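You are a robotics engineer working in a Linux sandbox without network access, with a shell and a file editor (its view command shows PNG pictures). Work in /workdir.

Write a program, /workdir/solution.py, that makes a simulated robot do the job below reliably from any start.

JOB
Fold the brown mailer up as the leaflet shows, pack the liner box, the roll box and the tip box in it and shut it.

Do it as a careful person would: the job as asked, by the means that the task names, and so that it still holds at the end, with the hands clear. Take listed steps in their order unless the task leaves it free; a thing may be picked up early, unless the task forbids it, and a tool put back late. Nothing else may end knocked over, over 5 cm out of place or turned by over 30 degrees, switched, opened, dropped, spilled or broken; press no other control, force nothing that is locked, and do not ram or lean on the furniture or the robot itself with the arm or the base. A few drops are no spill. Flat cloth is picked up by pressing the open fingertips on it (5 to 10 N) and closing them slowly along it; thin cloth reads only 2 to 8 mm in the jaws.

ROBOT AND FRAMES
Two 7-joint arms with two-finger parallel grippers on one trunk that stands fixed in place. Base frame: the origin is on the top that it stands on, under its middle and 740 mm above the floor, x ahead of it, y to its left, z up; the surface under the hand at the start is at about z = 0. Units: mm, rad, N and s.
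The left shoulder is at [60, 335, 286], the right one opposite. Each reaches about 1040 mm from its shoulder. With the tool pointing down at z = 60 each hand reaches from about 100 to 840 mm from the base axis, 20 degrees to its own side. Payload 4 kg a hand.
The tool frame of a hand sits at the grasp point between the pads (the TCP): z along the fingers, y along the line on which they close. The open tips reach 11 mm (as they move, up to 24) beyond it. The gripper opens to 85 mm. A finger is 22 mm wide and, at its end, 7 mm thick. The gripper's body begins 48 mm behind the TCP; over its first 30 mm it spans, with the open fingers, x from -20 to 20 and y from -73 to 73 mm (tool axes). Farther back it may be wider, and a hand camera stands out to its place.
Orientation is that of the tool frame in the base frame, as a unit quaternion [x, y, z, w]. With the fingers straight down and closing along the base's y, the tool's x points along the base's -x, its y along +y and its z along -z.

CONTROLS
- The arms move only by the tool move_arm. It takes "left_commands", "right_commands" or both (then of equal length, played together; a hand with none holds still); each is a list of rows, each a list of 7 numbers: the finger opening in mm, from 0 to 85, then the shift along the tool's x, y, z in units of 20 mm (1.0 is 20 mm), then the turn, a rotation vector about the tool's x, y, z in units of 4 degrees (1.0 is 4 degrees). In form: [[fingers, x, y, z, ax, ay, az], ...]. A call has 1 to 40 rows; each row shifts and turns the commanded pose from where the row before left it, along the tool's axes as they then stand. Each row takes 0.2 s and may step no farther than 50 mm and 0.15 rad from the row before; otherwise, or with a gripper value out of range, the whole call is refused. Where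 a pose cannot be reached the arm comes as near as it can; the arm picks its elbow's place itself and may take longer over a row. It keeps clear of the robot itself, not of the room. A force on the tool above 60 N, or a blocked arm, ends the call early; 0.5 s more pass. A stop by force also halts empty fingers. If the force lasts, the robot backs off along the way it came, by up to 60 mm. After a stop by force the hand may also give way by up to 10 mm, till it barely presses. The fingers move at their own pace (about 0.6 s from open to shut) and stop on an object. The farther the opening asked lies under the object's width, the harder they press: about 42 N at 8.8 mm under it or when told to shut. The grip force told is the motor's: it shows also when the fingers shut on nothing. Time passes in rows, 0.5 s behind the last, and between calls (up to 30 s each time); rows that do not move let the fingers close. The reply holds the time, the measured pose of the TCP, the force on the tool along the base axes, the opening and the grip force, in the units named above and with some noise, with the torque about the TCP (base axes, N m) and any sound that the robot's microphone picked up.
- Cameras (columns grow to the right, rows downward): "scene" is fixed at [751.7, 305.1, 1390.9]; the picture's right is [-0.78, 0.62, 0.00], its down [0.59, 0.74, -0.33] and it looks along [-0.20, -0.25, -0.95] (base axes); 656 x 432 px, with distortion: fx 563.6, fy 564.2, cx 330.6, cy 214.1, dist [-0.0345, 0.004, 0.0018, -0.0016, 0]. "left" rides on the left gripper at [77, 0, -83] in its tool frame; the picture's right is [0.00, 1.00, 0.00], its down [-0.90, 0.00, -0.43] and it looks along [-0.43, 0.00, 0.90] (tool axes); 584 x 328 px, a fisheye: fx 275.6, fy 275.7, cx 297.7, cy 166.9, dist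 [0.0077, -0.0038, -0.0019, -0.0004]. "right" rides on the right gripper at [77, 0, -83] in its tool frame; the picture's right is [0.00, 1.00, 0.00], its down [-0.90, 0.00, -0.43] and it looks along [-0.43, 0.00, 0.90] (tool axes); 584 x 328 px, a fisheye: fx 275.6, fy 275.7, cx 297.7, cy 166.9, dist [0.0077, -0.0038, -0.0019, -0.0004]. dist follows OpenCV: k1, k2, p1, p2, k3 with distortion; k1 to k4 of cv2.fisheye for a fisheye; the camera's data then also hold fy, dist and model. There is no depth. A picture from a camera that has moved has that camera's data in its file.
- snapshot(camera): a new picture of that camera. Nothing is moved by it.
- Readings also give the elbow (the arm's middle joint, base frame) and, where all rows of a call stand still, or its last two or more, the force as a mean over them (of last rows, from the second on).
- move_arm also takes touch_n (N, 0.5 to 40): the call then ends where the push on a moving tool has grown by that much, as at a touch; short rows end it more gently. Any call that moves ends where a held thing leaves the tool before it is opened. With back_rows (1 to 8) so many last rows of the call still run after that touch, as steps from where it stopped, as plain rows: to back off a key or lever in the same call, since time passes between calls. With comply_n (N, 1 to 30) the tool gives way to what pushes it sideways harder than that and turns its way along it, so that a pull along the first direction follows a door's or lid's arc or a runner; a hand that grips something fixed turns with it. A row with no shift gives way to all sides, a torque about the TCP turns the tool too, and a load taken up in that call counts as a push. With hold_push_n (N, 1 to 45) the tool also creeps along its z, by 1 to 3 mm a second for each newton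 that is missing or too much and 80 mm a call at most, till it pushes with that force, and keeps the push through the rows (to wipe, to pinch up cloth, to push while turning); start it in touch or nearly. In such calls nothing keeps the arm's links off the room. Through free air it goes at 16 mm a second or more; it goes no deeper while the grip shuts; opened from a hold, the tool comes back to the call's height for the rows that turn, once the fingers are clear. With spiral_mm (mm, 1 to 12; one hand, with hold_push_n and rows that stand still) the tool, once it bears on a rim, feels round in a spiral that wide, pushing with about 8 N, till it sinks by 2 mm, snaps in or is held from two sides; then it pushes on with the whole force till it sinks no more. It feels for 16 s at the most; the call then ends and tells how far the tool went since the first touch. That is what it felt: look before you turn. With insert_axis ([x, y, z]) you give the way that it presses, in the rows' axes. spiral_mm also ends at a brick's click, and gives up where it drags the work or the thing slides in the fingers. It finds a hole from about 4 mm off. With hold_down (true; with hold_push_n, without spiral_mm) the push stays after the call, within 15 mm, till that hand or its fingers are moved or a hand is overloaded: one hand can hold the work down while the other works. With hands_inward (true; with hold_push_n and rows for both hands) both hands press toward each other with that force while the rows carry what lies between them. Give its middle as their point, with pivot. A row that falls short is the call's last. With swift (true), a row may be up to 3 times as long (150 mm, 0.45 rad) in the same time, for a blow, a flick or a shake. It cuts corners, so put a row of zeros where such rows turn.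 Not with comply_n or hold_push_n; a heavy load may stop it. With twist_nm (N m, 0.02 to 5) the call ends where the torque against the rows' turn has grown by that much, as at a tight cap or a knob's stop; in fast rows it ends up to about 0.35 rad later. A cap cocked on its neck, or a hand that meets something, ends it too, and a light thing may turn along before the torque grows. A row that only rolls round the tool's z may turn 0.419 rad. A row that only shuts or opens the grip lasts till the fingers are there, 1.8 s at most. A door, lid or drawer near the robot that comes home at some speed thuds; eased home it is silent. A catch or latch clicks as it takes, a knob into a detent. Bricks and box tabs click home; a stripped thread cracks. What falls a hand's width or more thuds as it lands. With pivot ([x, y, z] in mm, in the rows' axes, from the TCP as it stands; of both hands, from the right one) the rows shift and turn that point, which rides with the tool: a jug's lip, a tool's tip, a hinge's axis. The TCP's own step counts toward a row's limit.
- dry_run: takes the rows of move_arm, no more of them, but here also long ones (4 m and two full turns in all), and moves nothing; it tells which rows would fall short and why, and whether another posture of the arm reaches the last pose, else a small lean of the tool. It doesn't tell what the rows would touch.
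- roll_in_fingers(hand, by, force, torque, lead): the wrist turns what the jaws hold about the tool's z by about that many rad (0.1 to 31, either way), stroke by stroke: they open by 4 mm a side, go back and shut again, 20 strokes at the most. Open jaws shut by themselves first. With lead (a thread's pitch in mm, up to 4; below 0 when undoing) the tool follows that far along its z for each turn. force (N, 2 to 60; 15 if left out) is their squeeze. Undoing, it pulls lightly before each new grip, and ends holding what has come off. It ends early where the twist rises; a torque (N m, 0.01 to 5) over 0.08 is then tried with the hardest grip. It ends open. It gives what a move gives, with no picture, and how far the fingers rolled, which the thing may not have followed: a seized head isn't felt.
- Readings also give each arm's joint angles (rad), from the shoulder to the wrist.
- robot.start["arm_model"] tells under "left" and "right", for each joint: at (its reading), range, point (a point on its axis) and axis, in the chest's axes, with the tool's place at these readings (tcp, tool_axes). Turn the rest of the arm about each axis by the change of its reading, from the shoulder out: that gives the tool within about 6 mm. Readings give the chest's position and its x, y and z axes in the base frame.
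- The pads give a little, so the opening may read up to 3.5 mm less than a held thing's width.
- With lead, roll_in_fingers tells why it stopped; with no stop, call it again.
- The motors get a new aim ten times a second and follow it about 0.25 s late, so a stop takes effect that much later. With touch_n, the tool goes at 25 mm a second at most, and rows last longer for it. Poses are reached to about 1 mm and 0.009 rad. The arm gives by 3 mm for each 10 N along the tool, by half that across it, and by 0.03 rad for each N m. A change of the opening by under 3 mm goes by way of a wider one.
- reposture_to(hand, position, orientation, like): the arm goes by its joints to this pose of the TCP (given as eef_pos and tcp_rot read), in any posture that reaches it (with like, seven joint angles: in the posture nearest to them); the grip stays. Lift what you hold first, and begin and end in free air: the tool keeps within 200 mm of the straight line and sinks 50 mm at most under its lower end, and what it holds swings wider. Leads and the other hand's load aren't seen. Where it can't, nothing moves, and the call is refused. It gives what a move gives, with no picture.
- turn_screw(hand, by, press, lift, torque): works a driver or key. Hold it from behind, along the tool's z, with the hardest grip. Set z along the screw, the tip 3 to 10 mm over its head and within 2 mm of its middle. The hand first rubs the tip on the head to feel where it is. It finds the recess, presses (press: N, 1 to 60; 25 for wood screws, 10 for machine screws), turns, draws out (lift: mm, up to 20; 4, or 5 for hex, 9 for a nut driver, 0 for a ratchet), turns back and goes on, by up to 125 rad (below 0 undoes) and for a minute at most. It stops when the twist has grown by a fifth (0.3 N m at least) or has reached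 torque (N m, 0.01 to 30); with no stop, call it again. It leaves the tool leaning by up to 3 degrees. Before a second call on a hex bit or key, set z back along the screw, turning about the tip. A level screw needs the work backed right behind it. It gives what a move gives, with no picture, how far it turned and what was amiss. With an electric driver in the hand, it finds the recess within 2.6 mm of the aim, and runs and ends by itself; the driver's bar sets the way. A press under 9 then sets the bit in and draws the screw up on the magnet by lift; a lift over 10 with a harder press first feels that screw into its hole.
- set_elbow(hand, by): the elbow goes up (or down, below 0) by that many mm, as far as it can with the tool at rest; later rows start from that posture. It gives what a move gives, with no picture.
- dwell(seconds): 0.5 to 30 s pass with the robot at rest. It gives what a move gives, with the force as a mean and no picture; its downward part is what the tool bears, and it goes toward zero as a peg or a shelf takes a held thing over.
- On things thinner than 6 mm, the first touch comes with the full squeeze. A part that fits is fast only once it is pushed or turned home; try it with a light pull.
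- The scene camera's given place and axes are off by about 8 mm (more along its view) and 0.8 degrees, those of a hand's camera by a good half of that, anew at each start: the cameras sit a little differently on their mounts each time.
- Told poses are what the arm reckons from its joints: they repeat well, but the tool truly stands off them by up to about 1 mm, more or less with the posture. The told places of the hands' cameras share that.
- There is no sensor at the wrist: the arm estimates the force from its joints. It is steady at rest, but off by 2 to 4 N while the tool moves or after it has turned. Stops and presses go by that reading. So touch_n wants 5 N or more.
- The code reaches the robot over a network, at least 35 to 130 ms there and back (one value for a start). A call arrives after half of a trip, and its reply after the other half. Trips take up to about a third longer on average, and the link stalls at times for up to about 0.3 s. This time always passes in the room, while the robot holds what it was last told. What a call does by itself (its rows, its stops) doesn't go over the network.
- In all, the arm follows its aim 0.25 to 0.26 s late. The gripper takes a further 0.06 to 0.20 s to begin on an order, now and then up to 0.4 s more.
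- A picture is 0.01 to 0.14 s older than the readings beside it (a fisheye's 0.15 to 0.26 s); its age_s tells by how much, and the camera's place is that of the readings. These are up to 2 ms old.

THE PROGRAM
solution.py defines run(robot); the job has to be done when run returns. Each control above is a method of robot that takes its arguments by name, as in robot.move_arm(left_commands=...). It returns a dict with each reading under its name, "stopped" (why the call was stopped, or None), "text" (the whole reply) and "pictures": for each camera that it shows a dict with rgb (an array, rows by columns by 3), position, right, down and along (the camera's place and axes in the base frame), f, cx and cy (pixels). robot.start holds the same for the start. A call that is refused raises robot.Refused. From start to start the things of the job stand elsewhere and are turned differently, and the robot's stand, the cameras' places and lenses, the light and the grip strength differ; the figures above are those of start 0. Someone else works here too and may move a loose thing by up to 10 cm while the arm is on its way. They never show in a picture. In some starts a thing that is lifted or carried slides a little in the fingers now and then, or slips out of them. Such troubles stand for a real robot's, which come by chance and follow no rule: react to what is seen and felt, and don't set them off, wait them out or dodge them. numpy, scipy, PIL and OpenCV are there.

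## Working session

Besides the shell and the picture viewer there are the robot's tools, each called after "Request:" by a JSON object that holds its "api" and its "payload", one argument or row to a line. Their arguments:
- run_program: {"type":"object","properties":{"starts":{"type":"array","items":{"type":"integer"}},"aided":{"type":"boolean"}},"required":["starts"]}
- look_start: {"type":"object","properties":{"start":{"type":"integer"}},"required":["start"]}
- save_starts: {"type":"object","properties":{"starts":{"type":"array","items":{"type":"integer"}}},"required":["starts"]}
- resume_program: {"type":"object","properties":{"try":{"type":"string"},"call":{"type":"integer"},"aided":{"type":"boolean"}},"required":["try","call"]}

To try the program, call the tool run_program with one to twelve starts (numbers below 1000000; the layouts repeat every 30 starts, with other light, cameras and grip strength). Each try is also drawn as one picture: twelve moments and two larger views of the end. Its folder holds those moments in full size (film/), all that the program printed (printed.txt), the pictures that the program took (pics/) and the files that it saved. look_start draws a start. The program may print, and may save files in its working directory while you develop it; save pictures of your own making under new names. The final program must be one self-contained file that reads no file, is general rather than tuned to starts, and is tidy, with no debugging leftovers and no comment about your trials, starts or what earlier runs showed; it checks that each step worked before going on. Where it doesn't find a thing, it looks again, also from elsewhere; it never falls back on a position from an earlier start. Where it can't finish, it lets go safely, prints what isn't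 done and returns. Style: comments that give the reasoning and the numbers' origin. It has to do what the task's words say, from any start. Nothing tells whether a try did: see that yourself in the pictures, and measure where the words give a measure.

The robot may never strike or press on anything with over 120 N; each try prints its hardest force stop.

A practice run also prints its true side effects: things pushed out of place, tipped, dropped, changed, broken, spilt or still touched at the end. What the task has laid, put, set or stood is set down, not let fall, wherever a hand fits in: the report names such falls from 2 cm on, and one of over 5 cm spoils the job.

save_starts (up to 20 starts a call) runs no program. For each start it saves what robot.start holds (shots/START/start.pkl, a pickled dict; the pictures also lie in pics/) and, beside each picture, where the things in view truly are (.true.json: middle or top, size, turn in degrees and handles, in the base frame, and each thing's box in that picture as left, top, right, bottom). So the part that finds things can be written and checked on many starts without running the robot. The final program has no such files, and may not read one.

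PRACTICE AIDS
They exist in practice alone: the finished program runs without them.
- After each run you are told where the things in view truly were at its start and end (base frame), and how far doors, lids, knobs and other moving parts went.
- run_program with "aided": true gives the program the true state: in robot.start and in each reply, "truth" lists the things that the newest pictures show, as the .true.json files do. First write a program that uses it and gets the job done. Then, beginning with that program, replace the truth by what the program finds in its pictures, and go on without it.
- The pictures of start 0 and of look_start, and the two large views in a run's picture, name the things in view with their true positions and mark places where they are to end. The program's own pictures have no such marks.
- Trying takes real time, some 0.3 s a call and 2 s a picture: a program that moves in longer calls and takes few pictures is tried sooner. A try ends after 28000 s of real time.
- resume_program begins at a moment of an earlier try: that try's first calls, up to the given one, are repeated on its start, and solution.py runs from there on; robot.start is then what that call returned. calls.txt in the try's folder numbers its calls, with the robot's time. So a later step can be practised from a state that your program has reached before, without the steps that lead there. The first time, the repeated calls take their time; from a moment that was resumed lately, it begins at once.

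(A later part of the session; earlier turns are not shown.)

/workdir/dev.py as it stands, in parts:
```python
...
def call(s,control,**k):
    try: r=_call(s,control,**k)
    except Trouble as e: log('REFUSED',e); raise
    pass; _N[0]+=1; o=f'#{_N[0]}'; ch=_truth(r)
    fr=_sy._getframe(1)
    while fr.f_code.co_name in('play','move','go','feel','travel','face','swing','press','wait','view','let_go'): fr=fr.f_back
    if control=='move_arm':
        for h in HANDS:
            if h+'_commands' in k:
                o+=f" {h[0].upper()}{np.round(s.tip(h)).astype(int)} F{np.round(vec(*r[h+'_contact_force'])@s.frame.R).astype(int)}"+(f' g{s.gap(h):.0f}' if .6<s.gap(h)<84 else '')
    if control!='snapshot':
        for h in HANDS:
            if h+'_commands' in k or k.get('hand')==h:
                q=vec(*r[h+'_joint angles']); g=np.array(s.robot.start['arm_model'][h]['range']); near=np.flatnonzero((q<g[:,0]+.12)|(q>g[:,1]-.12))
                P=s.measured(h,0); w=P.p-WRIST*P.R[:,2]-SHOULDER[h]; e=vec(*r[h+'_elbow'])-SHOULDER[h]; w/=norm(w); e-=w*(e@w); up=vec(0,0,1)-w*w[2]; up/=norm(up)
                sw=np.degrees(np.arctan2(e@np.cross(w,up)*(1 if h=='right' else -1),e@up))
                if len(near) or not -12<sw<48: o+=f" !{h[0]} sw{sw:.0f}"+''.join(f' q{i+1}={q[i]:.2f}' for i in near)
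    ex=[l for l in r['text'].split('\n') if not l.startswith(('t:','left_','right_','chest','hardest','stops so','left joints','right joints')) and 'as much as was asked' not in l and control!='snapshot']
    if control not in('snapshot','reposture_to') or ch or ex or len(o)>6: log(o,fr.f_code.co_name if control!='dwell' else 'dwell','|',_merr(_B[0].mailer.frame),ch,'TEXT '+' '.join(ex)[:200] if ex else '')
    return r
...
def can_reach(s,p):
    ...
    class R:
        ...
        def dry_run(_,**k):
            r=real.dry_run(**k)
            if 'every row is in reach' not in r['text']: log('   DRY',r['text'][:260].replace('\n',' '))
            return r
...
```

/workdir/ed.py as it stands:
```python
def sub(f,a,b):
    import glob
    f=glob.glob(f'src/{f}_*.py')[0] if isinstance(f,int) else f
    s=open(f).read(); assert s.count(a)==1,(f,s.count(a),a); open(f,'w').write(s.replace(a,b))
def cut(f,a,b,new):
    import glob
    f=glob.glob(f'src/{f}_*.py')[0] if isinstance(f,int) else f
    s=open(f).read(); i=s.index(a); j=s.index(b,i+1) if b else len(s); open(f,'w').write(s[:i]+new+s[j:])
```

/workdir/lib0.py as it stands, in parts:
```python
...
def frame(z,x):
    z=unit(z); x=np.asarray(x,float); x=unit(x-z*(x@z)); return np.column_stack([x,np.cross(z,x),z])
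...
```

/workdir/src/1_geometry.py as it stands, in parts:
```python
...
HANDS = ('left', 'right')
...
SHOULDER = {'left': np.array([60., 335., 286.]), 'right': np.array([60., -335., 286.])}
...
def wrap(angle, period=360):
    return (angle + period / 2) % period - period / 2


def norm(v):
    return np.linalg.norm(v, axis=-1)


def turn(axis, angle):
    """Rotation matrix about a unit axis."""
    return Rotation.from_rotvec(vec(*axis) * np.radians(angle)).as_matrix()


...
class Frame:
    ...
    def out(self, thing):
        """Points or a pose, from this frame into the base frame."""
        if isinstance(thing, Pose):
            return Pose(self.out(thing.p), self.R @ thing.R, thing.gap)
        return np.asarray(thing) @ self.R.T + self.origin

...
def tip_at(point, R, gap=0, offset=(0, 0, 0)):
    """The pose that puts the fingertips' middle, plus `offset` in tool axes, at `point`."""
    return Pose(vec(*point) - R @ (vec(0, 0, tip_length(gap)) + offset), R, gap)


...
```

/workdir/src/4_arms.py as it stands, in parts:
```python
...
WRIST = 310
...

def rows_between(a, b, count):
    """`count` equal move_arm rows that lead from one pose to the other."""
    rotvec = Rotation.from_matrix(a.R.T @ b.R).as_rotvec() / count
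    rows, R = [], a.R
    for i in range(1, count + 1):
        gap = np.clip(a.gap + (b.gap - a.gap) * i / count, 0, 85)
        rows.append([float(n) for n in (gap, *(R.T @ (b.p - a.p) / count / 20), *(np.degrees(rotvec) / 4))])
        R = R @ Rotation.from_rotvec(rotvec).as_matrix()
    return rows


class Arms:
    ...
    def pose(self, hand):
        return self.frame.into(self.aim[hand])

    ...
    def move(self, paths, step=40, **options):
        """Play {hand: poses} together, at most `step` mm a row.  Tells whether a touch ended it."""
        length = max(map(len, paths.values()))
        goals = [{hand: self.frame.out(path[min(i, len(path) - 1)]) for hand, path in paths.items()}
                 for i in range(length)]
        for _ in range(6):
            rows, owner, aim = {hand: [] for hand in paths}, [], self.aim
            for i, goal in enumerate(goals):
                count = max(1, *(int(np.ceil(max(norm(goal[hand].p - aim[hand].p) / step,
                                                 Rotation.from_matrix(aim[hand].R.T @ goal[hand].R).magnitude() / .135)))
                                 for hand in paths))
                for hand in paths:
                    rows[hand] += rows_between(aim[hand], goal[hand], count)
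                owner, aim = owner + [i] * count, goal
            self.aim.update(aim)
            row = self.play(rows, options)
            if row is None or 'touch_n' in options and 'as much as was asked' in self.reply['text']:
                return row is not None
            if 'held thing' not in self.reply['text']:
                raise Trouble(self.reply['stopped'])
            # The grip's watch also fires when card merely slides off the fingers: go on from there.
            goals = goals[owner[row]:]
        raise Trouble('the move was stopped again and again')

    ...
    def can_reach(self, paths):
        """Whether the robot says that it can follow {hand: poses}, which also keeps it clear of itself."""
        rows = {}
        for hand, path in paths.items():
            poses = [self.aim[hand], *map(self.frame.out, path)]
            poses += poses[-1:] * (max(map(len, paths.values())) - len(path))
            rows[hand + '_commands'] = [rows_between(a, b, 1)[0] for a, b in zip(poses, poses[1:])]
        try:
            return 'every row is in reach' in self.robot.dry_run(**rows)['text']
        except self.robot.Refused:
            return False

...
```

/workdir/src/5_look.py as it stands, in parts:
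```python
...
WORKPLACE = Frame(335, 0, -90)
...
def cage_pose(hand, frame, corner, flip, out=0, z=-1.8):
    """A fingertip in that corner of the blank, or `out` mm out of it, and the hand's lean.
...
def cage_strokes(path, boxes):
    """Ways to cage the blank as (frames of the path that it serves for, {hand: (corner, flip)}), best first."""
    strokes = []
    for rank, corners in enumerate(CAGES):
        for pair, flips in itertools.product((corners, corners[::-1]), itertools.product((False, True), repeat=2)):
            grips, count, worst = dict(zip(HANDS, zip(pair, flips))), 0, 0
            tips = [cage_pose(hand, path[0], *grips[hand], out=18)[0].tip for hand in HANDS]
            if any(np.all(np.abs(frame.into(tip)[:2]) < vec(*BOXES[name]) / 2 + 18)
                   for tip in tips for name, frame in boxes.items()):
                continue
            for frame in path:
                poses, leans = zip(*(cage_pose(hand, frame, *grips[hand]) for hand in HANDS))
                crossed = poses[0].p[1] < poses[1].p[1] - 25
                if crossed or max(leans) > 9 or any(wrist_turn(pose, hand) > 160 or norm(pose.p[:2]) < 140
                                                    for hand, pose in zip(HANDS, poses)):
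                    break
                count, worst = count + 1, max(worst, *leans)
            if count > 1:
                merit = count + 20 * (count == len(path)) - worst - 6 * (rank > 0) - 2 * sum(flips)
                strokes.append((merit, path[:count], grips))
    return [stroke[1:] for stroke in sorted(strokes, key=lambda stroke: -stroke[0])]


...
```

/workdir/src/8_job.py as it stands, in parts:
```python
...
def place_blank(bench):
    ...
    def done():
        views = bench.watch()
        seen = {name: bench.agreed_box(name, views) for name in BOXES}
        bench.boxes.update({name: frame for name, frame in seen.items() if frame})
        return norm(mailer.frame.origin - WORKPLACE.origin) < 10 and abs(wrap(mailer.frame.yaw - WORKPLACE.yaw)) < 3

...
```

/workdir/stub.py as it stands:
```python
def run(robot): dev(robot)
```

Request:
{"api": "run_program", "payload": {
  "starts": [27,3,6,10],
  "aided": true
}}

```text
start 27: the program ran to its end; ended at 610 s after 178 calls; force stops 0; side effects: parcel is still touched; picture: runs/044_start27/film.png
truly, at the start (base frame, mm): brown mailer middle [315.0, -7.0, 2.0], turned -126.0 degrees; liner box middle [215.0, 253.0, 8.0], turned -14.0 degrees; brown mailer inside top [318.0, -10.0, 3.0], turned -126.0 degrees; roll box middle [52.0, 146.0, 8.0], turned 5.0 degrees; tip box middle [642.0, -301.0, 8.0], turned 150.0 degrees; brown mailer tuck flap middle [539.0, -169.0, 2.0], turned to -0.0 degrees (shut 90.0, open 0.0); brown mailer right lid wing middle [400.0, -209.0, 2.0], turned to 0.0 degrees (shut 90.0, open 0.0); brown mailer lid middle [467.0, -117.0, 2.0], turned to -0.0 degrees (shut 90.0, open 0.0); brown mailer left inner wall middle [438.0, 164.0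, 2.0], turned to -0.0 degrees (shut 90.0, open 0.0); brown mailer left wall top middle [416.0, 133.0, 2.0], turned to -0.0 degrees (shut 90.0, open 0.0); brown mailer left outer wall middle [393.0, 101.0, 2.0], turned to -0.0 degrees (shut 90.0, open 0.0); brown mailer left front ear middle [310.0, 146.0, 2.0], turned to -0.0 degrees (shut 90.0, open 0.0); brown mailer left back ear middle [461.0, 37.0, 2.0], turned to 0.0 degrees (shut 90.0, open 0.0); brown mailer right back ear middle [319.0, -160.0, 2.0], turned to 0.0 degrees (shut 90.0, open 0.0); brown mailer back wall middle [391.0, -63.0, 2.0], turned to -0.0 degrees (shut 90.0, open 0.0); brown mailer left lid wing middle [533.0, -25.0, 2.0], turned to 0.0 degrees (shut 90.0, open 0.0)
truly, at the end (base frame, mm): brown mailer middle [337.0, 12.0, 2.0], turned -93.0 degrees; liner box middle [195.0, 241.0, 8.0], turned -45.0 degrees; brown mailer inside top [341.0, 12.0, 3.0], turned -93.0 degrees; roll box middle [52.0, 146.0, 8.0], turned 5.0 degrees; tip box middle [642.0, -301.0, 8.0], turned 150.0 degrees; brown mailer right front ear middle [294.0, -82.0, 40.0], turned to 87.3 degrees (shut 90.0, open 0.0); brown mailer front wall middle [272.0, 15.0, 36.0], turned to 80.6 degrees (shut 90.0, open 0.0); brown mailer right back ear middle [366.0, -86.0, 36.0], turned to 85.0 degrees (shut 90.0, open 0.0); brown mailer back wall middle [397.0, 9.0, 37.0], turned to 88.5 degrees (shut 90.0, open 0.0); brown mailer right outer wall middle [330.0, -122.0, 2.0], turned to 0.1 degrees (shut 90.0, open 0.0); brown mailer lid middle [395.0, 9.0, 130.0], turned to 4.1 degrees (shut 90.0, open 0.0); brown mailer right wall top middle [328.0, -160.0, 2.0], turned to 0.2 degrees (shut 90.0, open 0.0); brown mailer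 left front ear middle [303.0, 110.0, 40.0], turned to 88.3 degrees (shut 90.0, open 0.0); brown mailer left back ear middle [375.0, 107.0, 36.0], turned to 86.1 degrees (shut 90.0, open 0.0); brown mailer right lid wing middle [389.0, -104.0, 130.0], turned to 1.1 degrees (shut 90.0, open 0.0); brown mailer left wall top middle [345.0, 185.0, 2.0], turned to -0.1 degrees (shut 90.0, open 0.0)
truly, parts that move: brown mailer tuck flap turns from 90 (shut) to 0 (open) degrees: -0 at the start, -0.8 to 1.5 on the way, 1.5 at the end; brown mailer right lid wing turns from 90 (shut) to 0 (open) degrees: 0 at the start, 0 to 9.7 on the way, 1.1 at the end; brown mailer lid turns from 90 (shut) to 0 (open) degrees: -0 at the start, -61.5 to 62.7 on the way, 4.1 at the end; brown mailer left inner wall turns from 90 (shut) to 0 (open) degrees: -0 at the start, -0.1 to -0 on the way, -0.1 at the end; brown mailer left wall top turns from 90 (shut) to 0 (open) degrees: -0 at the start, -0.1 to -0 on the way, -0.1 at the end; brown mailer left outer wall turns from 90 (shut) to 0 (open) degrees: -0 at the start, -0 to 0.2 on the way, 0.1 at the end; brown mailer left front ear turns from 90 (shut) to 0 (open) degrees: -0 at the start, -36 to 149.5 on the way, 88.3 at the end; brown mailer left back ear turns from 90 (shut) to 0 (open) degrees: 0 at the start, -30 to 145.5 on the way, 86.1 at the end

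start 3: the program ran to its end; ended at 432 s after 155 calls; force stops 0; side effects: none; picture: runs/044_start3/film.png
truly, at the start (base frame, mm): brown mailer middle [354.0, -222.0, 2.0], turned 89.0 degrees; liner box middle [233.0, 77.0, 8.0], turned -12.0 degrees; brown mailer inside top [350.0, -222.0, 3.0], turned 89.0 degrees; roll box middle [379.0, 158.0, 8.0], turned -86.0 degrees; tip box middle [261.0, -588.0, 8.0], turned 21.0 degrees; brown mailer right wall top middle [356.0, -49.0, 2.0], turned to 0.0 degrees (shut 90.0, open 0.0); brown mailer right inner wall middle [356.0, -11.0, 2.0], turned to 0.0 degrees (shut 90.0, open 0.0); brown mailer right outer wall middle [355.0, -88.0, 2.0], turned to -0.0 degrees (shut 90.0, open 0.0); brown mailer left inner wall middle [352.0, -433.0, 2.0], turned to 0.0 degrees (shut 90.0, open 0.0); brown mailer right front ear middle [448.0, -102.0, 2.0], turned to -0.0 degrees (shut 90.0, open 0.0); brown mailer left wall top middle [352.0, -395.0, 2.0], turned to 0.0 degrees (shut 90.0, open 0.0); brown mailer right back ear middle [262.0, -100.0, 2.0], turned to 0.0 degrees (shut 90.0, open 0.0); brown mailer left outer wall middle [353.0, -356.0, 2.0], turned to -0.0 degrees (shut 90.0, open 0.0); brown mailer left front ear middle [446.0, -344.0, 2.0], turned to -0.0 degrees (shut 90.0, open 0.0); brown mailer left back ear middle [260.0, -342.0, 2.0], turned to 0.0 degrees (shut 90.0, open 0.0); brown mailer front wall middle [448.0, -223.0, 2.0], turned to -0.0 degrees (shut 90.0, open 0.0)
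truly, at the end (base frame, mm): brown mailer middle [358.0, -21.0, 5.0], turned -80.0 degrees; liner box middle [106.0, 147.0, 8.0], turned 60.0 degrees; brown mailer inside top [362.0, -21.0, 7.0], turned -80.0 degrees; roll box middle [177.0, 243.0, 8.0], turned -135.0 degrees; tip box middle [261.0, -588.0, 8.0], turned 21.0 degrees; brown mailer right front ear middle [287.0, -157.0, 10.0], turned to 0.1 degrees (shut 90.0, open 0.0); brown mailer left outer wall middle [335.0, 111.0, 5.0], turned to -3.1 degrees (shut 90.0, open 0.0); brown mailer left wall top middle [329.0, 149.0, 4.0], turned to 0.9 degrees (shut 90.0, open 0.0); brown mailer left inner wall middle [322.0, 186.0, 3.0], turned to 0.9 degrees (shut 90.0, open 0.0); brown mailer right outer wall middle [381.0, -154.0, 4.0], turned to 0.1 degrees (shut 90.0, open 0.0); brown mailer left front ear middle [246.0, 82.0, 9.0], turned to -9.0 degrees (shut 90.0, open 0.0); brown mailer right wall top middle [387.0, -192.0, 3.0], turned to 0.2 degrees (shut 90.0, open 0.0); brown mailer front wall middle [266.0, -37.0, 12.0], turned to 6.6 degrees (shut 90.0, open 0.0); brown mailer left back ear middle [429.0, 114.0, 3.0], turned to 0.0 degrees (shut 90.0, open 0.0); brown mailer right inner wall middle [394.0, -230.0, 3.0], turned to 0.1 degrees (shut 90.0, open 0.0); brown mailer right back ear middle [470.0, -125.0, 0.0], turned to 0.2 degrees (shut 90.0, open 0.0)
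truly, parts that move: brown mailer right wall top turns from 90 (shut) to 0 (open) degrees: 0 at the start, 0 to 0.2 on the way, 0.2 at the end; brown mailer right inner wall turns from 90 (shut) to 0 (open) degrees: 0 at the start, 0 to 0.1 on the way, 0.1 at the end; brown mailer right outer wall turns from 90 (shut) to 0 (open) degrees: -0 at the start, -2.3 to 0.6 on the way, 0.1 at the end; brown mailer left inner wall turns from 90 (shut) to 0 (open) degrees: 0 at the start, 0 to 1.2 on the way, 0.9 at the end; brown mailer right front ear turns from 90 (shut) to 0 (open) degrees: -0 at the start, -0 to 0.1 on the way, 0.1 at the end; brown mailer left wall top turns from 90 (shut) to 0 (open) degrees: 0 at the start, 0 to 1.2 on the way, 0.9 at the end; brown mailer right back ear turns from 90 (shut) to 0 (open) degrees: 0 at the start, -0.1 to 0.9 on the way, 0.2 at the end; brown mailer left outer wall turns from 90 (shut) to 0 (open) degrees: -0 at the start, -4.6 to -0 on the way, -3.1 at the end

start 6: the program ran to its end; ended at 898 s after 280 calls; force stops 0; side effects: parcel is still touched; picture: runs/044_start6/film.png
truly, at the start (base frame, mm): brown mailer middle [414.0, -127.0, 2.0], turned 145.0 degrees; liner box middle [183.0, 171.0, 8.0], turned 65.0 degrees; brown mailer inside top [412.0, -130.0, 3.0], turned 145.0 degrees; roll box middle [110.0, -41.0, 8.0], turned -137.0 degrees; tip box middle [682.0, -257.0, 8.0], turned 100.0 degrees; brown mailer front wall middle [469.0, -50.0, 2.0], turned to 0.0 degrees (shut 90.0, open 0.0); brown mailer lid middle [305.0, -279.0, 2.0], turned to -0.0 degrees (shut 90.0, open 0.0); brown mailer left lid wing middle [398.0, -345.0, 2.0], turned to 0.0 degrees (shut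 90.0, open 0.0); brown mailer right front ear middle [369.0, 20.0, 2.0], turned to -0.0 degrees (shut 90.0, open 0.0); brown mailer left front ear middle [567.0, -121.0, 2.0], turned to -0.0 degrees (shut 90.0, open 0.0); brown mailer back wall middle [359.0, -204.0, 2.0], turned to -0.0 degrees (shut 90.0, open 0.0); brown mailer left back ear middle [459.0, -273.0, 2.0], turned to 0.0 degrees (shut 90.0, open 0.0); brown mailer tuck flap middle [254.0, -352.0, 2.0], turned to -0.0 degrees (shut 90.0, open 0.0); brown mailer right lid wing middle [213.0, -213.0, 2.0], turned to 0.0 degrees (shut 90.0, open 0.0); brown mailer right back ear middle [261.0, -132.0, 2.0], turned to 0.0 degrees (shut 90.0, open 0.0); brown mailer left outer wall middle [523.0, -204.0, 2.0], turned to -0.0 degrees (shut 90.0, open 0.0)
truly, at the end (base frame, mm): brown mailer middle [336.0, 11.0, 2.0], turned -92.0 degrees; liner box middle [106.0, 147.0, 8.0], turned 60.0 degrees; brown mailer inside top [340.0, 11.0, 3.0], turned -92.0 degrees; roll box middle [49.0, -117.0, 8.0], turned -137.0 degrees; tip box middle [682.0, -257.0, 8.0], turned 100.0 degrees; brown mailer right front ear middle [294.0, -83.0, 39.0], turned to 88.4 degrees (shut 90.0, open 0.0); brown mailer front wall middle [272.0, 14.0, 36.0], turned to 80.7 degrees (shut 90.0, open 0.0); brown mailer right back ear middle [366.0, -88.0, 36.0], turned to 84.1 degrees (shut 90.0, open 0.0); brown mailer back wall middle [396.0, 9.0, 37.0], turned to 88.5 degrees (shut 90.0, open 0.0); brown mailer right outer wall middle [331.0, -123.0, 2.0], turned to 0.0 degrees (shut 90.0, open 0.0); brown mailer lid middle [395.0, 9.0, 130.0], turned to 4.0 degrees (shut 90.0, open 0.0); brown mailer left front ear middle [302.0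, 108.0, 39.0], turned to 89.7 degrees (shut 90.0, open 0.0); brown mailer right wall top middle [330.0, -161.0, 2.0], turned to 0.1 degrees (shut 90.0, open 0.0); brown mailer left back ear middle [374.0, 107.0, 36.0], turned to 84.5 degrees (shut 90.0, open 0.0); brown mailer right lid wing middle [390.0, -104.0, 130.0], turned to 1.1 degrees (shut 90.0, open 0.0); brown mailer left inner wall middle [345.0, 222.0, 2.0], turned to -0.2 degrees (shut 90.0, open 0.0)
truly, parts that move: brown mailer front wall turns from 90 (shut) to 0 (open) degrees: 0 at the start, 0 to 151 on the way, 80.7 at the end; brown mailer lid turns from 90 (shut) to 0 (open) degrees: -0 at the start, -60.7 to 60.8 on the way, 4 at the end; brown mailer left lid wing turns from 90 (shut) to 0 (open) degrees: 0 at the start, -0.5 to 0.1 on the way, -0.4 at the end; brown mailer right front ear turns from 90 (shut) to 0 (open) degrees: -0 at the start, -43.9 to 149.9 on the way, 88.4 at the end; brown mailer left front ear turns from 90 (shut) to 0 (open) degrees: -0 at the start, -43.9 to 150.7 on the way, 89.7 at the end; brown mailer back wall turns from 90 (shut) to 0 (open) degrees: -0 at the start, -0.4 to 147.7 on the way, 88.5 at the end; brown mailer left back ear turns from 90 (shut) to 0 (open) degrees: 0 at the start, -30.3 to 142.9 on the way, 84.5 at the end; brown mailer tuck flap turns from 90 (shut) to 0 (open) degrees: -0 at the start, -0.7 to 1.5 on the way, 1.5 at the end

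start 10: the program ran to its end; ended at 477 s after 135 calls; force stops 0; side effects: parcel is still touched; picture: runs/044_start10/film.png
truly, at the start (base frame, mm): brown mailer middle [465.0, -42.0, 2.0], turned 44.0 degrees; liner box middle [71.0, 118.0, 8.0], turned 22.0 degrees; brown mailer inside top [462.0, -39.0, 3.0], turned 44.0 degrees; roll box middle [192.0, 316.0, 8.0], turned 73.0 degrees; tip box middle [633.0, -209.0, 8.0], turned -43.0 degrees; brown mailer left front ear middle [441.0, -193.0, 2.0], turned to -0.0 degrees (shut 90.0, open 0.0); brown mailer right lid wing middle [417.0, 172.0, 2.0], turned to 0.0 degrees (shut 90.0, open 0.0); brown mailer front wall middle [530.0, -110.0, 2.0], turned to 0.0 degrees (shut 90.0, open 0.0); brown mailer right back ear middle [488.0, 109.0, 2.0], turned to 0.0 degrees (shut 90.0, open 0.0); brown mailer left outer wall middle [368.0, -135.0, 2.0], turned to -0.0 degrees (shut 90.0, open 0.0); brown mailer left wall top middle [340.0, -161.0, 2.0], turned to 0.0 degrees (shut 90.0, open 0.0); brown mailer left inner wall middle [312.0, -188.0, 2.0], turned to 0.0 degrees (shut 90.0, open 0.0); leaflet middle [484.0, -512.0, 133.0], turned 143.0 degrees; brown mailer right inner wall middle [617.0, 104.0, 2.0], turned to -0.0 degrees (shut 90.0, open 0.0); brown mailer right wall top middle [589.0, 78.0, 2.0], turned to -0.0 degrees (shut 90.0, open 0.0); brown mailer right outer wall middle [561.0, 51.0, 2.0], turned to -0.0 degrees (shut 90.0, open 0.0)
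truly, at the end (base frame, mm): brown mailer middle [338.0, -10.0, 2.0], turned -88.0 degrees; liner box middle [71.0, 118.0, 8.0], turned 22.0 degrees; brown mailer inside top [342.0, -9.0, 3.0], turned -88.0 degrees; roll box middle [192.0, 316.0, 8.0], turned 73.0 degrees; tip box middle [633.0, -209.0, 8.0], turned -43.0 degrees; brown mailer right front ear middle [304.0, -106.0, 39.0], turned to 89.8 degrees (shut 90.0, open 0.0); brown mailer front wall middle [274.0, -12.0, 36.0], turned to 81.5 degrees (shut 90.0, open 0.0); brown mailer right back ear middle [375.0, -105.0, 36.0], turned to 84.8 degrees (shut 90.0, open 0.0); brown mailer back wall middle [398.0, -7.0, 37.0], turned to 88.6 degrees (shut 90.0, open 0.0); brown mailer right outer wall middle [343.0, -143.0, 2.0], turned to 0.1 degrees (shut 90.0, open 0.0); brown mailer lid middle [396.0, -7.0, 130.0], turned to 4.0 degrees (shut 90.0, open 0.0); brown mailer left front ear middle [296.0, 85.0, 39.0], turned to 87.6 degrees (shut 90.0, open 0.0); brown mailer right wall top middle [344.0, -182.0, 2.0], turned to 0.1 degrees (shut 90.0, open 0.0); brown mailer left back ear middle [367.0, 89.0, 36.0], turned to 85.2 degrees (shut 90.0, open 0.0); brown mailer right lid wing middle [400.0, -121.0, 130.0], turned to 1.1 degrees (shut 90.0, open 0.0); brown mailer left inner wall middle [330.0, 201.0, 2.0], turned to -0.0 degrees (shut 90.0, open 0.0)
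truly, parts that move: brown mailer left front ear turns from 90 (shut) to 0 (open) degrees: -0 at the start, -40.9 to 148.3 on the way, 87.6 at the end; brown mailer right lid wing turns from 90 (shut) to 0 (open) degrees: 0 at the start, 0 to 10.3 on the way, 1.1 at the end; brown mailer front wall turns from 90 (shut) to 0 (open) degrees: 0 at the start, 0 to 150.2 on the way, 81.5 at the end; brown mailer right back ear turns from 90 (shut) to 0 (open) degrees: 0 at the start, -31.1 to 144 on the way, 84.8 at the end; brown mailer left outer wall turns from 90 (shut) to 0 (open) degrees: -0 at the start, -0 to 0.3 on the way, 0.1 at the end; brown mailer left wall top turns from 90 (shut) to 0 (open) degrees: 0 at the start, -0.1 to 0 on the way, -0.1 at the end; brown mailer left inner wall turns from 90 (shut) to 0 (open) degrees: 0 at the start, 0 to 0 on the way, -0 at the end; brown mailer right inner wall turns from 90 (shut) to 0 (open) degrees: -0 at the start, -0 to -0 on the way, -0 at the end
```

```bash
cd /workdir && ./lg 044_start10 | cut -c1-230 | sed -n '/=== 2/,$p'
```

```text
=== 2 raise the back wall after call 62 wall 323
#64 L[46 -20 10] F[0 2 3] R[109 252 6] F[2 -3 4] fold_back | M[1 1 y0] 
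#65 L[46 -19 5] F[-8 -2 40] fold_back | M[1 1 y0] 
#66 R[109 252 0] F[0 1 3] feel_edge | M[1 1 y0] 
#67 R[110 252 0] F[0 1 2] feel_edge | M[1 1 y0] 
#68 R[107 244 1] F[-1 0 -2] feel_edge | M[1 1 y0] 
#69 R[107 244 2] F[0 10 -2] fold_back | M[1 1 y0] 
#70 R[107 206 80] F[3 9 4] fold_back | M[1 1 y0] RLW 10 lid 49 
#71 R[110 259 42] F[0 -1 -2] !r sw52 fold_back | M[1 1 y0] RLW 1 lid 15 
#72 R[109 46 138] F[-2 0 -1] !r sw52 fold_back | M[2 1 y0] RLW 7 BW 64 lid 61 
#73 R[110 280 55] F[-1 -4 -2] !r sw59 fold_back | M[2 1 y0] BW 28 RLW 1 
#74 R[45 97 43] F[-1 2 -3] !r sw53 fold_back | M[2 1 y0] BW 61 lid 31 
#75 R[45 23 27] F[1 8 20] !r sw52 fold_back | M[2 1 y0] BW 146 RBE -23 lid -59 LBE -23 
#76 dwell | M[2 1 y0] BW 148 RBE -31 lid -62 LBE -31 
#77 R[215 225 108] F[-1 -1 -1] !r sw53 q6=1.93 fold_back | M[2 1 y0] BW 81 RBE -15 lid -31 
#78 L[46 -20 6] F[0 1 3] fold_back | M[2 1 y0] 
#79 L[309 -49 290] F[4 1 0] R[579 -220 289] F[0 1 -1] look_from | M[2 1 y0] LBE -15 
#80 L[325 141 289] F[3 0 1] R[327 -140 290] F[0 -1 -2] look_from | M[2 1 y0] 
FIT 0.93 at [334.5 -8.7] -88.5 true-est M[1 0 y0] FW 87/89 BW 80/81 lid -30/-31 RFE -18/-20 RBE -16/-15 LFE -18/-20 LBE -16/-15
=== 3 fold the ears in after call 84 wall 460
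#85 L[-37 -1 7] F[0 2 1] hold_base | M[1 0 y0] 
#86 L[-37 -1 2] F[-8 -4 39] hold_base | M[1 0 y0] 
#88 R[191 112 32] F[-2 -1 -3] fold_ears | M[1 0 y0] 
#89 R[138 35 31] F[0 1 -4] fold_ears | M[1 0 y0] RBE 48 BW 84 
#90 R[64 29 33] F[0 -1 -4] fold_ears | M[1 0 y0] RBE 144 BW 76 
#91 dwell | M[1 0 y0] 
#92 R[162 19 104] F[-2 0 -4] fold_ears | M[1 0 y0] BW 74 RBE 85 
#94 R[140 -114 11] F[0 4 -4] !r sw1 q4=2.50 fold_ears | M[2 0 y0] 
#95 R[138 -37 27] F[0 -1 -4] !r sw-0 q4=2.50 fold_ears | M[2 1 y0] RFE 40 FW 93 
#96 R[65 -28 32] F[-1 5 -5] fold_ears | M[2 1 y0] RFE 151 FW 82 
#97 dwell | M[2 1 y0] 
#98 R[161 -22 102] F[-2 3 -6] fold_ears | M[2 1 y0] RFE 90 
#99 L[-37 0 3] F[0 4 -1] fold_ears | M[2 1 y0] 
#100 L[333 28 290] F[4 1 1] R[317 -175 290] F[2 2 -7] look_from | M[2 1 y0] 
#101 L[325 140 291] F[2 1 1] R[325 -140 290] F[3 0 -5] look_from | M[2 1 y0] 
FIT 0.95 at [336.3 -10.2] -88.2 true-est M[1 -0 y0] FW 81/82 BW 74/74 lid -31/-31 RFE 88/90 RBE 85/85 LFE -20/-20 LBE -16/-15
#106 R[37 0 6] F[-2 2 -6] hold_base | M[1 -0 y0] 
#107 R[37 0 2] F[6 -5 41] hold_base | M[1 -0 y0] 
#109 L[-191 112 32] F[-1 2 1] fold_ears | M[1 1 y0] 
#110 L[-139 36 31] F[-2 3 0] !l sw19 q4=2.43 fold_ears | M[1 1 y0] LBE 46 BW 82 
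#111 L[-63 29 34] F[-1 1 1] fold_ears | M[1 1 y0] LBE 144 BW 77 
#112 dwell | M[-0 1 y0] 
#113 L[-161 19 104] F[-1 1 0] fold_ears | M[-0 1 y0] LBE 85 
#115 L[-141 -115 11] F[-1 3 -1] fold_ears | M[-0 1 y0] 
#116 L[-138 -36 26] F[-2 2 -1] !l sw2 q4=2.47 fold_ears | M[-0 1 y0] LFE 42 FW 92 
#117 L[-65 -27 31] F[-2 4 1] fold_ears | M[-0 1 y0] LFE 148 FW 84 
#118 dwell | M[-0 1 y0] 
#119 L[-162 -21 101] F[-1 2 0] fold_ears | M[-0 1 y0] FW 82 LFE 88 
#120 R[35 1 3] F[-4 2 -1] fold_ears | M[-0 1 y0] 
#121 L[308 155 290] F[2 1 2] R[338 -47 288] F[3 0 -8] look_from | M[-0 1 y0] 
#122 L[325 140 290] F[4 2 1] R[325 -140 289] F[4 1 -6] look_from | M[-0 1 y0] 
FIT 0.96 at [337.5 -9.1] -88.1 true-est M[1 -1 y0] FW 82/82 BW 76/77 lid -30/-31 RFE 89/90 RBE 85/85 LFE 88/88 LBE 85/85
=== 4 roll the side walls in after call 126 wall 791
#127 R[36 -3 9] F[-1 3 -5] hold_base | M[1 -1 y0] 
#128 R[37 -3 5] F[6 -1 41] hold_base | M[1 -1 y0] 
#129 L[-220 250 118] F[0 4 2] square_walls | M[1 0 y0] 
#130 L[-70 251 118] F[-1 2 0] square_walls | M[1 0 y0] 
#131 L[-69 4 208] F[-2 3 1] square_walls | M[1 0 y0] TF 2 BW 92 lid 23 
#132 L[-199 33 279] F[-1 3 1] square_walls | M[1 0 y0] BW 89 lid 4 
#133 L[-200 -97 101] F[-2 2 2] !l sw12 q4=2.53 square_walls | M[1 0 y0] TEXT left hand out of reach, approached as far as the arm can: row 8 (row 8: joint 4 at its end (1 is at the shoulder); short by 17.0 mm and 0.017 rad)
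ABORT Trouble('a pose was out of reach') 
```

```bash
cd /workdir && ./lg 044_start3 | cut -c1-230 | sed -n '/=== 1/,$p' | head -120; for s in 27 6; do ./lg 044_start$s | grep -E "===|ABORT|: |FIT" | cut -c1-200; done
```

```text
=== 0 turn the blank after call 0 wall 0
FIT 0.98 at [315.2 -8.4] -125.8 true-est M[-1 -1 y-0] 
FIT 0.98 at [314.9 -8.4] -125.8 true-est M[-1 -1 y-0] 
FIT 0.97 at [315.2 -8.8] -125.8 true-est M[-1 -1 y-0] 
FIT 0.97 at [332.5 11.7] -91.9 true-est M[-1 -1 y-0] 
FIT 0.96 at [332.4 10.4] -92.1 true-est M[-1 -0 y0] 
FIT 0.96 at [332.9 9.] -91.8 true-est M[-1 -1 y-0] 
=== 1 raise the front wall after call 82 wall 386
FIT 0.96 at [334.3 10.3] -92.2 true-est M[-1 -0 y0] FW 88/88 RFE -16/-17 LFE -16/-17
=== 2 raise the back wall after call 103 wall 497
FIT 0.97 at [333.9 10.3] -92.3 true-est M[-1 -1 y0] FW 88/88 BW 80/81 lid -29/-30 RFE -16/-17 RBE -15/-14 LFE -16/-17 LBE -15/-14
=== 3 fold the ears in after call 125 wall 651
FIT 0.97 at [335.4 9.1] -92.3 true-est M[-1 -0 y0] FW 81/82 BW 75/76 lid -30/-30 RFE 88/87 RBE 85/85 LFE -17/-17 LBE -15/-14
FIT 0.97 at [336.8 10.6] -92.7 true-est M[-1 -1 y-0] FW 81/81 BW 75/75 lid -30/-30 RFE 89/87 RBE 85/85 LFE 87/88 LBE 86/86
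=== 4 roll the side walls in after call 167 wall 986
#174 L[-191 -106 100] F[-3 -1 4] !l sw16 q4=2.53 square_walls | M[-1 0 y-0] TEXT left hand out of reach, approached as far as the arm can: row 9 (row 9: joint 4 at its end (1 is at the shoulder); shor
ABORT Trouble('a pose was out of reach') 
=== 0 turn the blank after call 0 wall 0
FIT 0.98 at [413. -128.4] 144.4 true-est M[-0 -2 y1] 
FIT 0.97 at [412.8 -128.] 144.5 true-est M[-0 -1 y0] 
Turning the blank: missed the roll box
FIT 0.98 at [413.6 -128.5] 144.4 true-est M[1 -1 y1] 
#89 R[206 111 41] F[0 1 2] g34 !r sw-29 park | M[1 -1 y1] TEXT stopped in row 10 (right hand): the held thing left the tool; the commanded pose is now the measured one
Turning the blank: the box slipped out of the fingers
FIT 0.98 at [413.5 -128.8] 144.4 true-est M[1 -2 y1] 
FIT 0.98 at [413.5 -128.5] 144.5 true-est M[0 -2 y1] 
FIT 0.93 at [396.5 55.3] -179.3 true-est M[-1 -1 y0] 
FIT 0.95 at [335.1 20.1] -92.4 true-est M[-1 1 y0] 
FIT 0.95 at [331.2 10.7] -92.3 true-est M[-1 1 y0] 
FIT 0.96 at [331.6 8.3] -91.8 true-est M[-1 0 y-0] 
=== 1 raise the front wall after call 181 wall 724
FIT 0.94 at [332.7 9.6] -92.0 true-est M[-0 1 y-0] FW 88/90 RFE -20/-22 LFE -21/-22
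=== 2 raise the back wall after call 202 wall 834
FIT 0.95 at [332.8 9.3] -92.0 true-est M[-1 1 y0] FW 88/90 BW 80/81 lid -29/-30 RFE -21/-22 RBE -16/-14 LFE -21/-22 LBE -15/-14
=== 3 fold the ears in after call 224 wall 966
FIT 0.97 at [334. 8.4] -92.0 true-est M[-1 1 y0] FW 82/83 BW 76/77 lid -30/-30 RFE 88/88 RBE 85/84 LFE -22/-22 LBE -15/-14
FIT 0.99 at [335.5 9.8] -92.3 true-est M[-1 0 y0] FW 81/82 BW 74/74 lid -30/-30 RFE 88/88 RBE 85/84 LFE 87/90 LBE 85/85
=== 4 roll the side walls in after call 266 wall 1311
#273 L[-192 -103 101] F[-1 7 4] !l sw17 q4=2.53 square_walls | M[-1 0 y0] TEXT left hand out of reach, approached as far as the arm can: row 9 (row 9: joint 4 at its end (1 is at the shoulder); short 
ABORT Trouble('a pose was out of reach') 
```

```bash
cd /workdir && ./lg 044_start3/ 2>/dev/null | head -0; cat runs/044_start3/log.txt | sed -E 's/ +/ /g; s/\[ /[/g; s/ \]/]/g' | grep -v look_from | cut -c1-260 | tail -75
```

```text
=== 0 turn the blank after call 0 wall 0
#1 L[375 -34 316] F[-1 0 -2] R[390 -492 316] F[-3 2 -1] !l sw-22 unwind | 
FIT 0.97 at [353.5 -223.8] 89.4 true-est M[2 -1 y-0] 
#20 L[400 402 330] F[-1 0 -1] !l sw68 step_aside | M[2 -1 y-0] 
#21 L[146 650 330] F[0 0 -1] !l sw70 step_aside | M[2 -1 y-0] 
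#23 R[379 157 114] F[-2 0 0] g70 hover_over | M[2 -1 y-0] 
hover_over roll box ('right', np.float64(94.27449636578585)) [378.8 154.9] 94 err [-0.2 -3.1] 0
#25 R[379 155 27] F[-2 0 0] g70 pick | M[2 -1 y-0] 
#26 R[380 155 9] F[-2 0 -1] g70 pick | M[2 -1 y-0] 
#27 R[380 155 4] F[-2 0 0] g44 pick | M[2 -1 y-0] 
#28 R[379 155 34] F[0 2 -4] g44 pick | M[2 -1 y-0] 
#29 R[176 240 41] F[-1 2 -1] g44 park | M[2 -1 y-0] 
#30 R[175 240 18] F[0 1 -1] g44 set_down | M[2 -1 y-0] 
#31 R[175 240 4] F[1 0 -4] g44 set_down | M[2 -1 y-0] 
#32 R[175 240 7] F[0 -1 -2] g59 set_down | M[2 -1 y-0] 
#33 R[175 240 123] F[0 0 -1] g59 park | M[2 -1 y-0] 
park roll box None [175. 240.] 45 err [-2. -3.] 0
#34 R[231 76 114] F[-1 0 -2] g67 hover_over | M[2 -1 y-0] 
hover_over liner box ('right', np.float64(-12.108788267753644)) [230. 76.7] -12 err [-3. -0.3] -0
#36 R[230 76 31] F[0 1 -1] g67 pick | M[2 -1 y-0] 
#37 R[229 76 13] F[-1 0 0] g67 pick | M[2 -1 y-0] 
#38 R[229 76 8] F[0 0 0] g40 pick | M[2 -1 y-0] 
#39 R[229 76 38] F[0 0 -1] g40 pick | M[2 -1 y-0] 
#40 R[104 145 41] F[-1 -2 -2] g40 park | M[2 -1 y-0] 
#41 R[104 145 22] F[1 -2 -1] g40 set_down | M[2 -1 y-0] 
#42 R[105 145 8] F[0 2 1] g40 set_down | M[2 -1 y-0] 
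#43 R[105 145 10] F[0 2 0] g54 set_down | M[2 -1 y-0] 
#44 R[105 145 125] F[-1 2 0] g54 park | M[2 -1 y-0] 
park liner box None [105. 145.] 60 err [-1. -2.] 0
FIT 0.98 at [353.8 -223.8] 89.4 true-est M[2 -0 y-0] 
#53 L[274 -49 10] F[1 -1 0] R[433 -398 10] F[-1 2 0] slide_blank | M[2 -0 y-0] 
#54 L[286 -61 0] F[-2 1 4] R[421 -386 0] F[-3 0 5] slide_blank | M[1 -0 y-0] 
#55 L[547 -27 -2] F[1 -1 0] R[198 -77 0] F[0 -3 8] !l sw57 slide_blank | M[198 -11 y-94 t2] ROW -2 LFE -8 LOW -4 FW 7 
#56 L[555 -23 40] F[0 0 1] R[190 -80 40] F[0 2 -2] !l sw57 slide_blank | M[-13 23 y9 t2] 
FIT 0.77 at [366.4 -26.1] -5.5 true-est M[0 1 y-0 t2] 
#64 L[238 122 10] F[-2 -2 1] R[521 94 11] F[1 0 1] slide_blank | M[0 1 y-0 t2] 
#65 L[256 120 0] F[-3 2 5] R[503 95 -1] F[2 0 2] slide_blank | M[6 -1 y1 t1] RLW -5 
#66 L[469 123 -2] F[-2 0 1] R[470 -124 -2] F[1 2 2] slide_blank | M[-3 7 y-71 t14] ROW 1 RLW -1 BW -2 
#67 L[469 134 40] F[0 -2 -2] R[470 -134 40] F[-1 1 0] slide_blank | M[19 26 y14 t2] 
FIT 0.79 at [360. -20.] -76.4 true-est M[-1 1 y0 t2] 
#76 L[457 149 10] F[0 0 0] R[524 -126 10] F[0 2 1] slide_blank | M[-1 1 y0 t2] 
#77 L[461 132 -2] F[0 -1 -1] R[520 -108 -3] F[-2 1 1] slide_blank | M[-1 1 y0 t2] 
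#78 L[470 123 -2] F[0 -1 0] R[470 -123 -2] F[0 2 1] slide_blank | M[-1 5 y-2 t15] 
#79 L[470 134 40] F[0 -1 0] R[470 -133 40] F[-2 1 0] slide_blank | M[18 26 y12 t2] 
FIT 0.77 at [360.3 -19.2] -77.6 true-est M[-1 1 y-0 t2] 
#88 L[462 148 11] F[1 0 -1] R[522 -129 10] F[-1 2 0] slide_blank | M[-1 1 y-0 t2] 
#89 L[465 131 -1] F[1 -1 0] R[518 -111 -2] F[0 0 -1] slide_blank | M[-1 1 y-0 t2] 
#90 L[470 124 -1] F[-1 -1 -1] R[470 -124 -1] F[0 2 0] slide_blank | M[0 2 y-0 t13] LLW -2 
#91 L[470 134 40] F[0 -1 0] R[470 -133 40] F[-2 1 0] slide_blank | M[20 25 y13 t2] 
FIT 0.78 at [359. -20.4] -77.0 true-est M[-0 1 y0 t2] 
#100 L[458 148 9] F[0 -1 1] R[522 -128 10] F[-2 1 1] slide_blank | M[-0 1 y0 t2] 
#101 L[461 130 -2] F[0 0 0] R[518 -111 -2] F[-2 1 2] slide_blank | M[-0 0 y0 t2] 
#102 L[469 123 -3] F[0 -2 0] R[469 -124 -2] F[-1 2 2] slide_blank | M[1 5 y-2 t15] 
#103 L[469 134 40] F[0 -2 -2] R[469 -134 40] F[0 0 0] slide_blank | M[20 25 y12 t2] 
FIT 0.77 at [359.4 -20.6] -78.4 true-est M[-1 1 y0 t2] 
#112 L[463 145 11] F[0 0 -1] R[519 -132 10] F[-2 0 0] slide_blank | M[-1 1 y0 t2] 
#113 L[466 128 -1] F[-1 0 1] R[516 -115 -1] F[-1 2 -1] slide_blank | M[-1 1 y0 t2] 
#114 L[469 124 -1] F[0 -1 0] R[470 -124 -2] F[1 2 2] slide_blank | M[2 -1 y1 t14] 
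#115 L[469 134 39] F[-1 1 -1] R[469 -134 39] F[-2 1 0] slide_blank | M[23 21 y14 t2] 
FIT 0.77 at [355.2 -24.1] -76.3 true-est M[-1 1 y0 t2] 
#124 L[452 146 10] F[-1 0 0] R[519 -130 10] F[-1 2 0] slide_blank | M[-1 1 y0 t2] 
#125 L[456 128 0] F[-2 -1 5] R[516 -113 -2] F[-2 0 0] slide_blank | M[-1 1 y0 t2] 
#126 L[469 124 -2] F[0 0 -1] R[470 -124 -1] F[0 1 2] slide_blank | M[-0 4 y-2 t11] 
#127 L[470 134 40] F[2 -1 -1] R[470 -134 40] F[-2 2 -1] slide_blank | M[23 22 y12 t2] 
FIT 0.77 at [356.2 -23.8] -78.0 true-est M[-1 1 y0 t2] 
#136 L[458 142 9] F[0 -1 2] R[516 -135 10] F[-1 1 0] slide_blank | M[-1 1 y0 t2] 
#137 L[462 125 -3] F[0 -2 0] R[513 -117 -2] F[-1 1 2] slide_blank | M[-1 1 y0 t2] 
#138 L[469 124 -2] F[-1 -1 -1] R[469 -124 -2] F[-1 2 2] slide_blank | M[-2 6 y-3 t15] 
#139 L[469 134 40] F[-1 0 -1] R[469 -133 40] F[-1 0 -1] slide_blank | M[21 23 y10 t2] 
FIT 0.78 at [357.5 -22.4] -80.1 true-est M[-1 1 y0 t2] 
ABORT GiveUp('Turning the blank: no success in 9 tries') 
```

View /workdir/runs/044_start3/film.png

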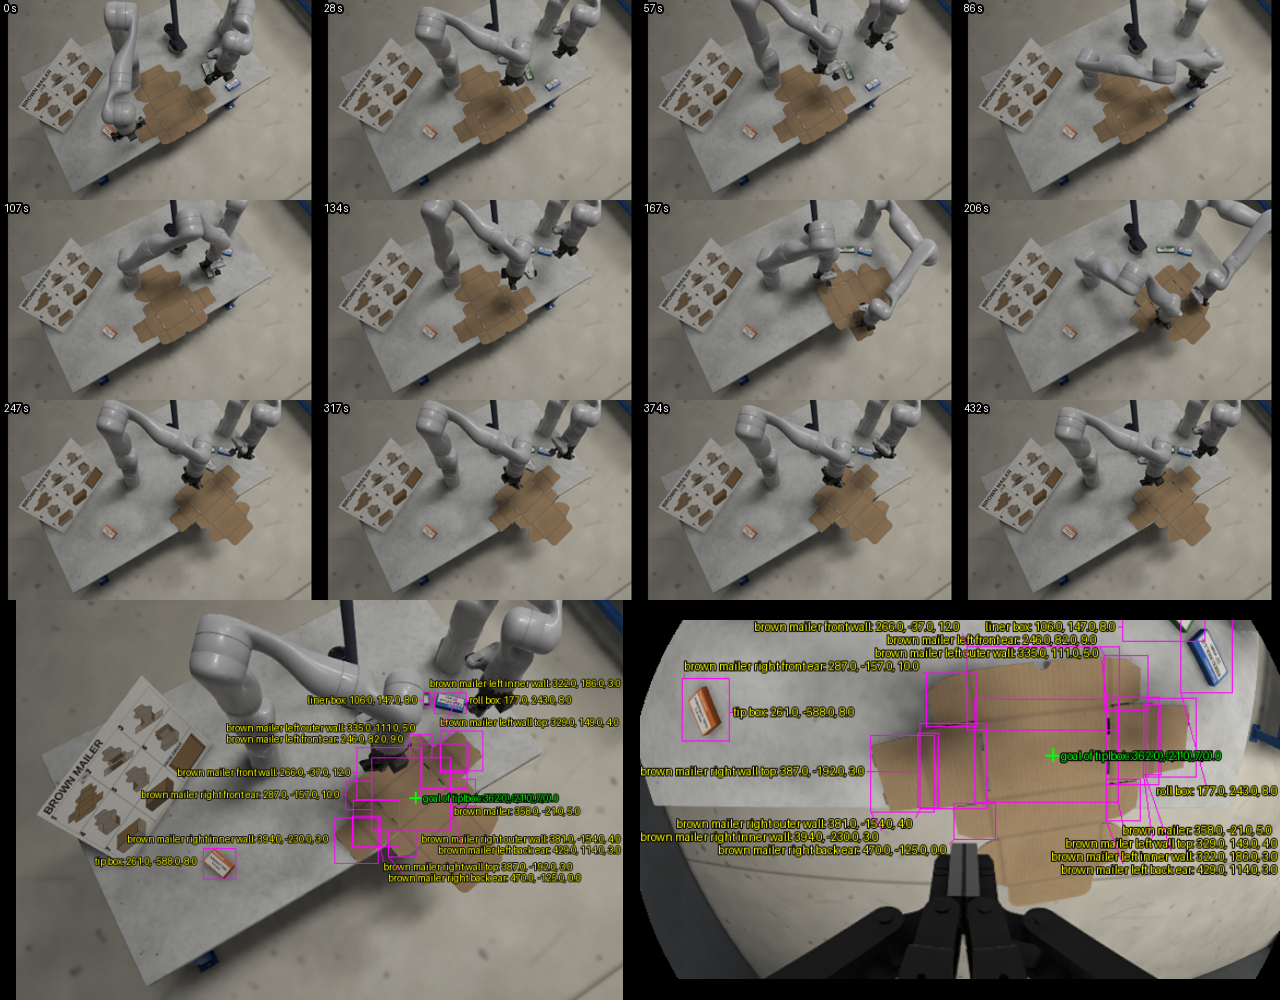

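```bash
cd /workdir && cat > /tmp/e.py <<'EOF'
from ed import *
sub(4,'''def rows_between(a, b, count):''','''def eased(hand, pose):
    """A base-frame pose, tipped about its fingertips as far as it takes to keep the wrist 252 from the shoulder."""
    wrist = pose.p - WRIST * pose.R[:, 2] - SHOULDER[hand]
    axis = np.cross(wrist / norm(wrist), pose.R[:, 2])
    if norm(wrist) >= 252:
        return pose
    angle = min(15, np.degrees((252 - norm(wrist)) / WRIST / norm(axis)))
    return tip_at(pose.tip, turn(axis / norm(axis), angle) @ pose.R, pose.gap)


def rows_between(a, b, count):''')
sub(4,"goals = [{hand: self.frame.out(path[min(i, len(path) - 1)]) for hand, path in paths.items()}","goals = [{hand: eased(hand, self.frame.out(path[min(i, len(path) - 1)])) for hand, path in paths.items()}")
sub(4,"poses = [self.aim[hand], *map(self.frame.out, path)]","poses = [self.aim[hand], *(eased(hand, self.frame.out(pose)) for pose in path)]")
sub(5,'''                merit = count + 20 * (count == len(path)) - worst - 6 * (rank > 0) - 2 * sum(flips)
''','''                # Beyond the table's edge, 435 ahead at the least, the card may sag and pass under a fingertip.
                ahead = max(cage_pose(hand, path[count - 1], *grips[hand])[0].p[0] for hand in HANDS)
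                doubt = 12 * (ahead > 425 and count < 12)
                merit = count + 20 * (count == len(path)) - worst - 6 * (rank > 0) - 2 * sum(flips) - doubt
''')
sub(8,"< 10 and abs(wrap(mailer.frame.yaw - WORKPLACE.yaw)) < 3","< 15 and abs(wrap(mailer.frame.yaw - WORKPLACE.yaw)) < 4")
sub('dev.py',"    pass; _N[0]+=1;","    _N[0]+=1;")
sub('dev.py',"            r=real.dry_run(**k)\n","            r=real.dry_run(**k); _N[0]+=1\n")
EOF
python /tmp/e.py; tail -12 runs/044_start10/calls.txt | cut -c1-150; grep -c dry_run runs/044_start10/calls.txt; sed -n 124,132p runs/044_start10/calls.txt | cut -c1-120; grep -E "liner|slide_blank" runs/044_start27/log.txt | sed -E 's/ +/ /g' | cut -c1-160
```

```text
124 450.6 s move_arm
125 451.7 s reposture_to
126 452.7 s reposture_to
127 452.8 s snapshot
128 452.8 s snapshot
129 456.4 s move_arm
130 458.5 s move_arm
131 463.1 s move_arm
132 465.2 s move_arm
133 471.3 s move_arm
134 474.3 s move_arm
135 476.5 s move_arm
2
124 450.6 s move_arm
125 451.7 s reposture_to
126 452.7 s reposture_to
127 452.8 s snapshot
128 452.8 s snapshot
129 456.4 s move_arm
130 458.5 s move_arm
131 463.1 s move_arm
132 465.2 s move_arm
hover_over liner box ('right', np.float64(-14.131562704364498)) [214.9 252.3] -14 err [-0.1 -0.7] -0
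park liner box None [195. 240.] 135 err [ 0. -1.] 0
#49 L[507 27 10] F[0 0 0] R[ 341 -203 10] F[ 0 0 -1] slide_blank | M[-1 -1 y-0] 
#50 L[497 13 0] F[0 0 1] R[ 351 -188 0] F[-1 0 4] slide_blank | M[-1 -1 y-0] 
#51 L[472 124 0] F[ 1 -4 2] R[ 469 -124 0] F[-2 -1 3] slide_blank | M[-29 3 y33] 
#52 L[470 134 40] F[ 0 -2 -2] R[ 469 -134 40] F[ 0 0 -2] slide_blank | M[-13 -3 y-2] 
#61 L[471 150 10] F[-1 -3 0] R[ 462 -135 10] F[ 0 0 -1] slide_blank | M[-1 -1 y-0] 
#62 L[471 132 0] F[-2 0 1] R[ 463 -116 0] F[-1 -1 3] slide_blank | M[-1 -1 y-0] 
#63 L[472 124 0] F[ 2 -1 1] R[ 468 -125 0] F[-3 1 6] slide_blank | M[-0 0 y-1] 
#64 L[470 134 40] F[-2 -1 -3] R[ 469 -134 40] F[ 0 1 -1] slide_blank | M[-11 -3 y-2] 
#73 L[471 148 10] F[-1 -2 -2] R[ 461 -136 10] F[ 2 1 -1] slide_blank | M[-1 -0 y0] 
#74 L[471 130 0] F[-2 0 1] R[ 463 -119 0] F[1 0 0] slide_blank | M[-1 -0 y0] 
#75 L[470 123 0] F[-1 -4 0] R[ 469 -125 0] F[-2 0 2] slide_blank | M[0 1 y0] 
#76 L[470 134 40] F[-1 -1 -2] R[ 470 -134 40] F[ 1 1 -2] slide_blank | M[-10 -3 y-2] 
```

```bash
cd /workdir && echo "def run(robot): dev(robot,first=4,src='044_start10')" > stub.py && ./mk stub.py
```

```text
(no output)
```

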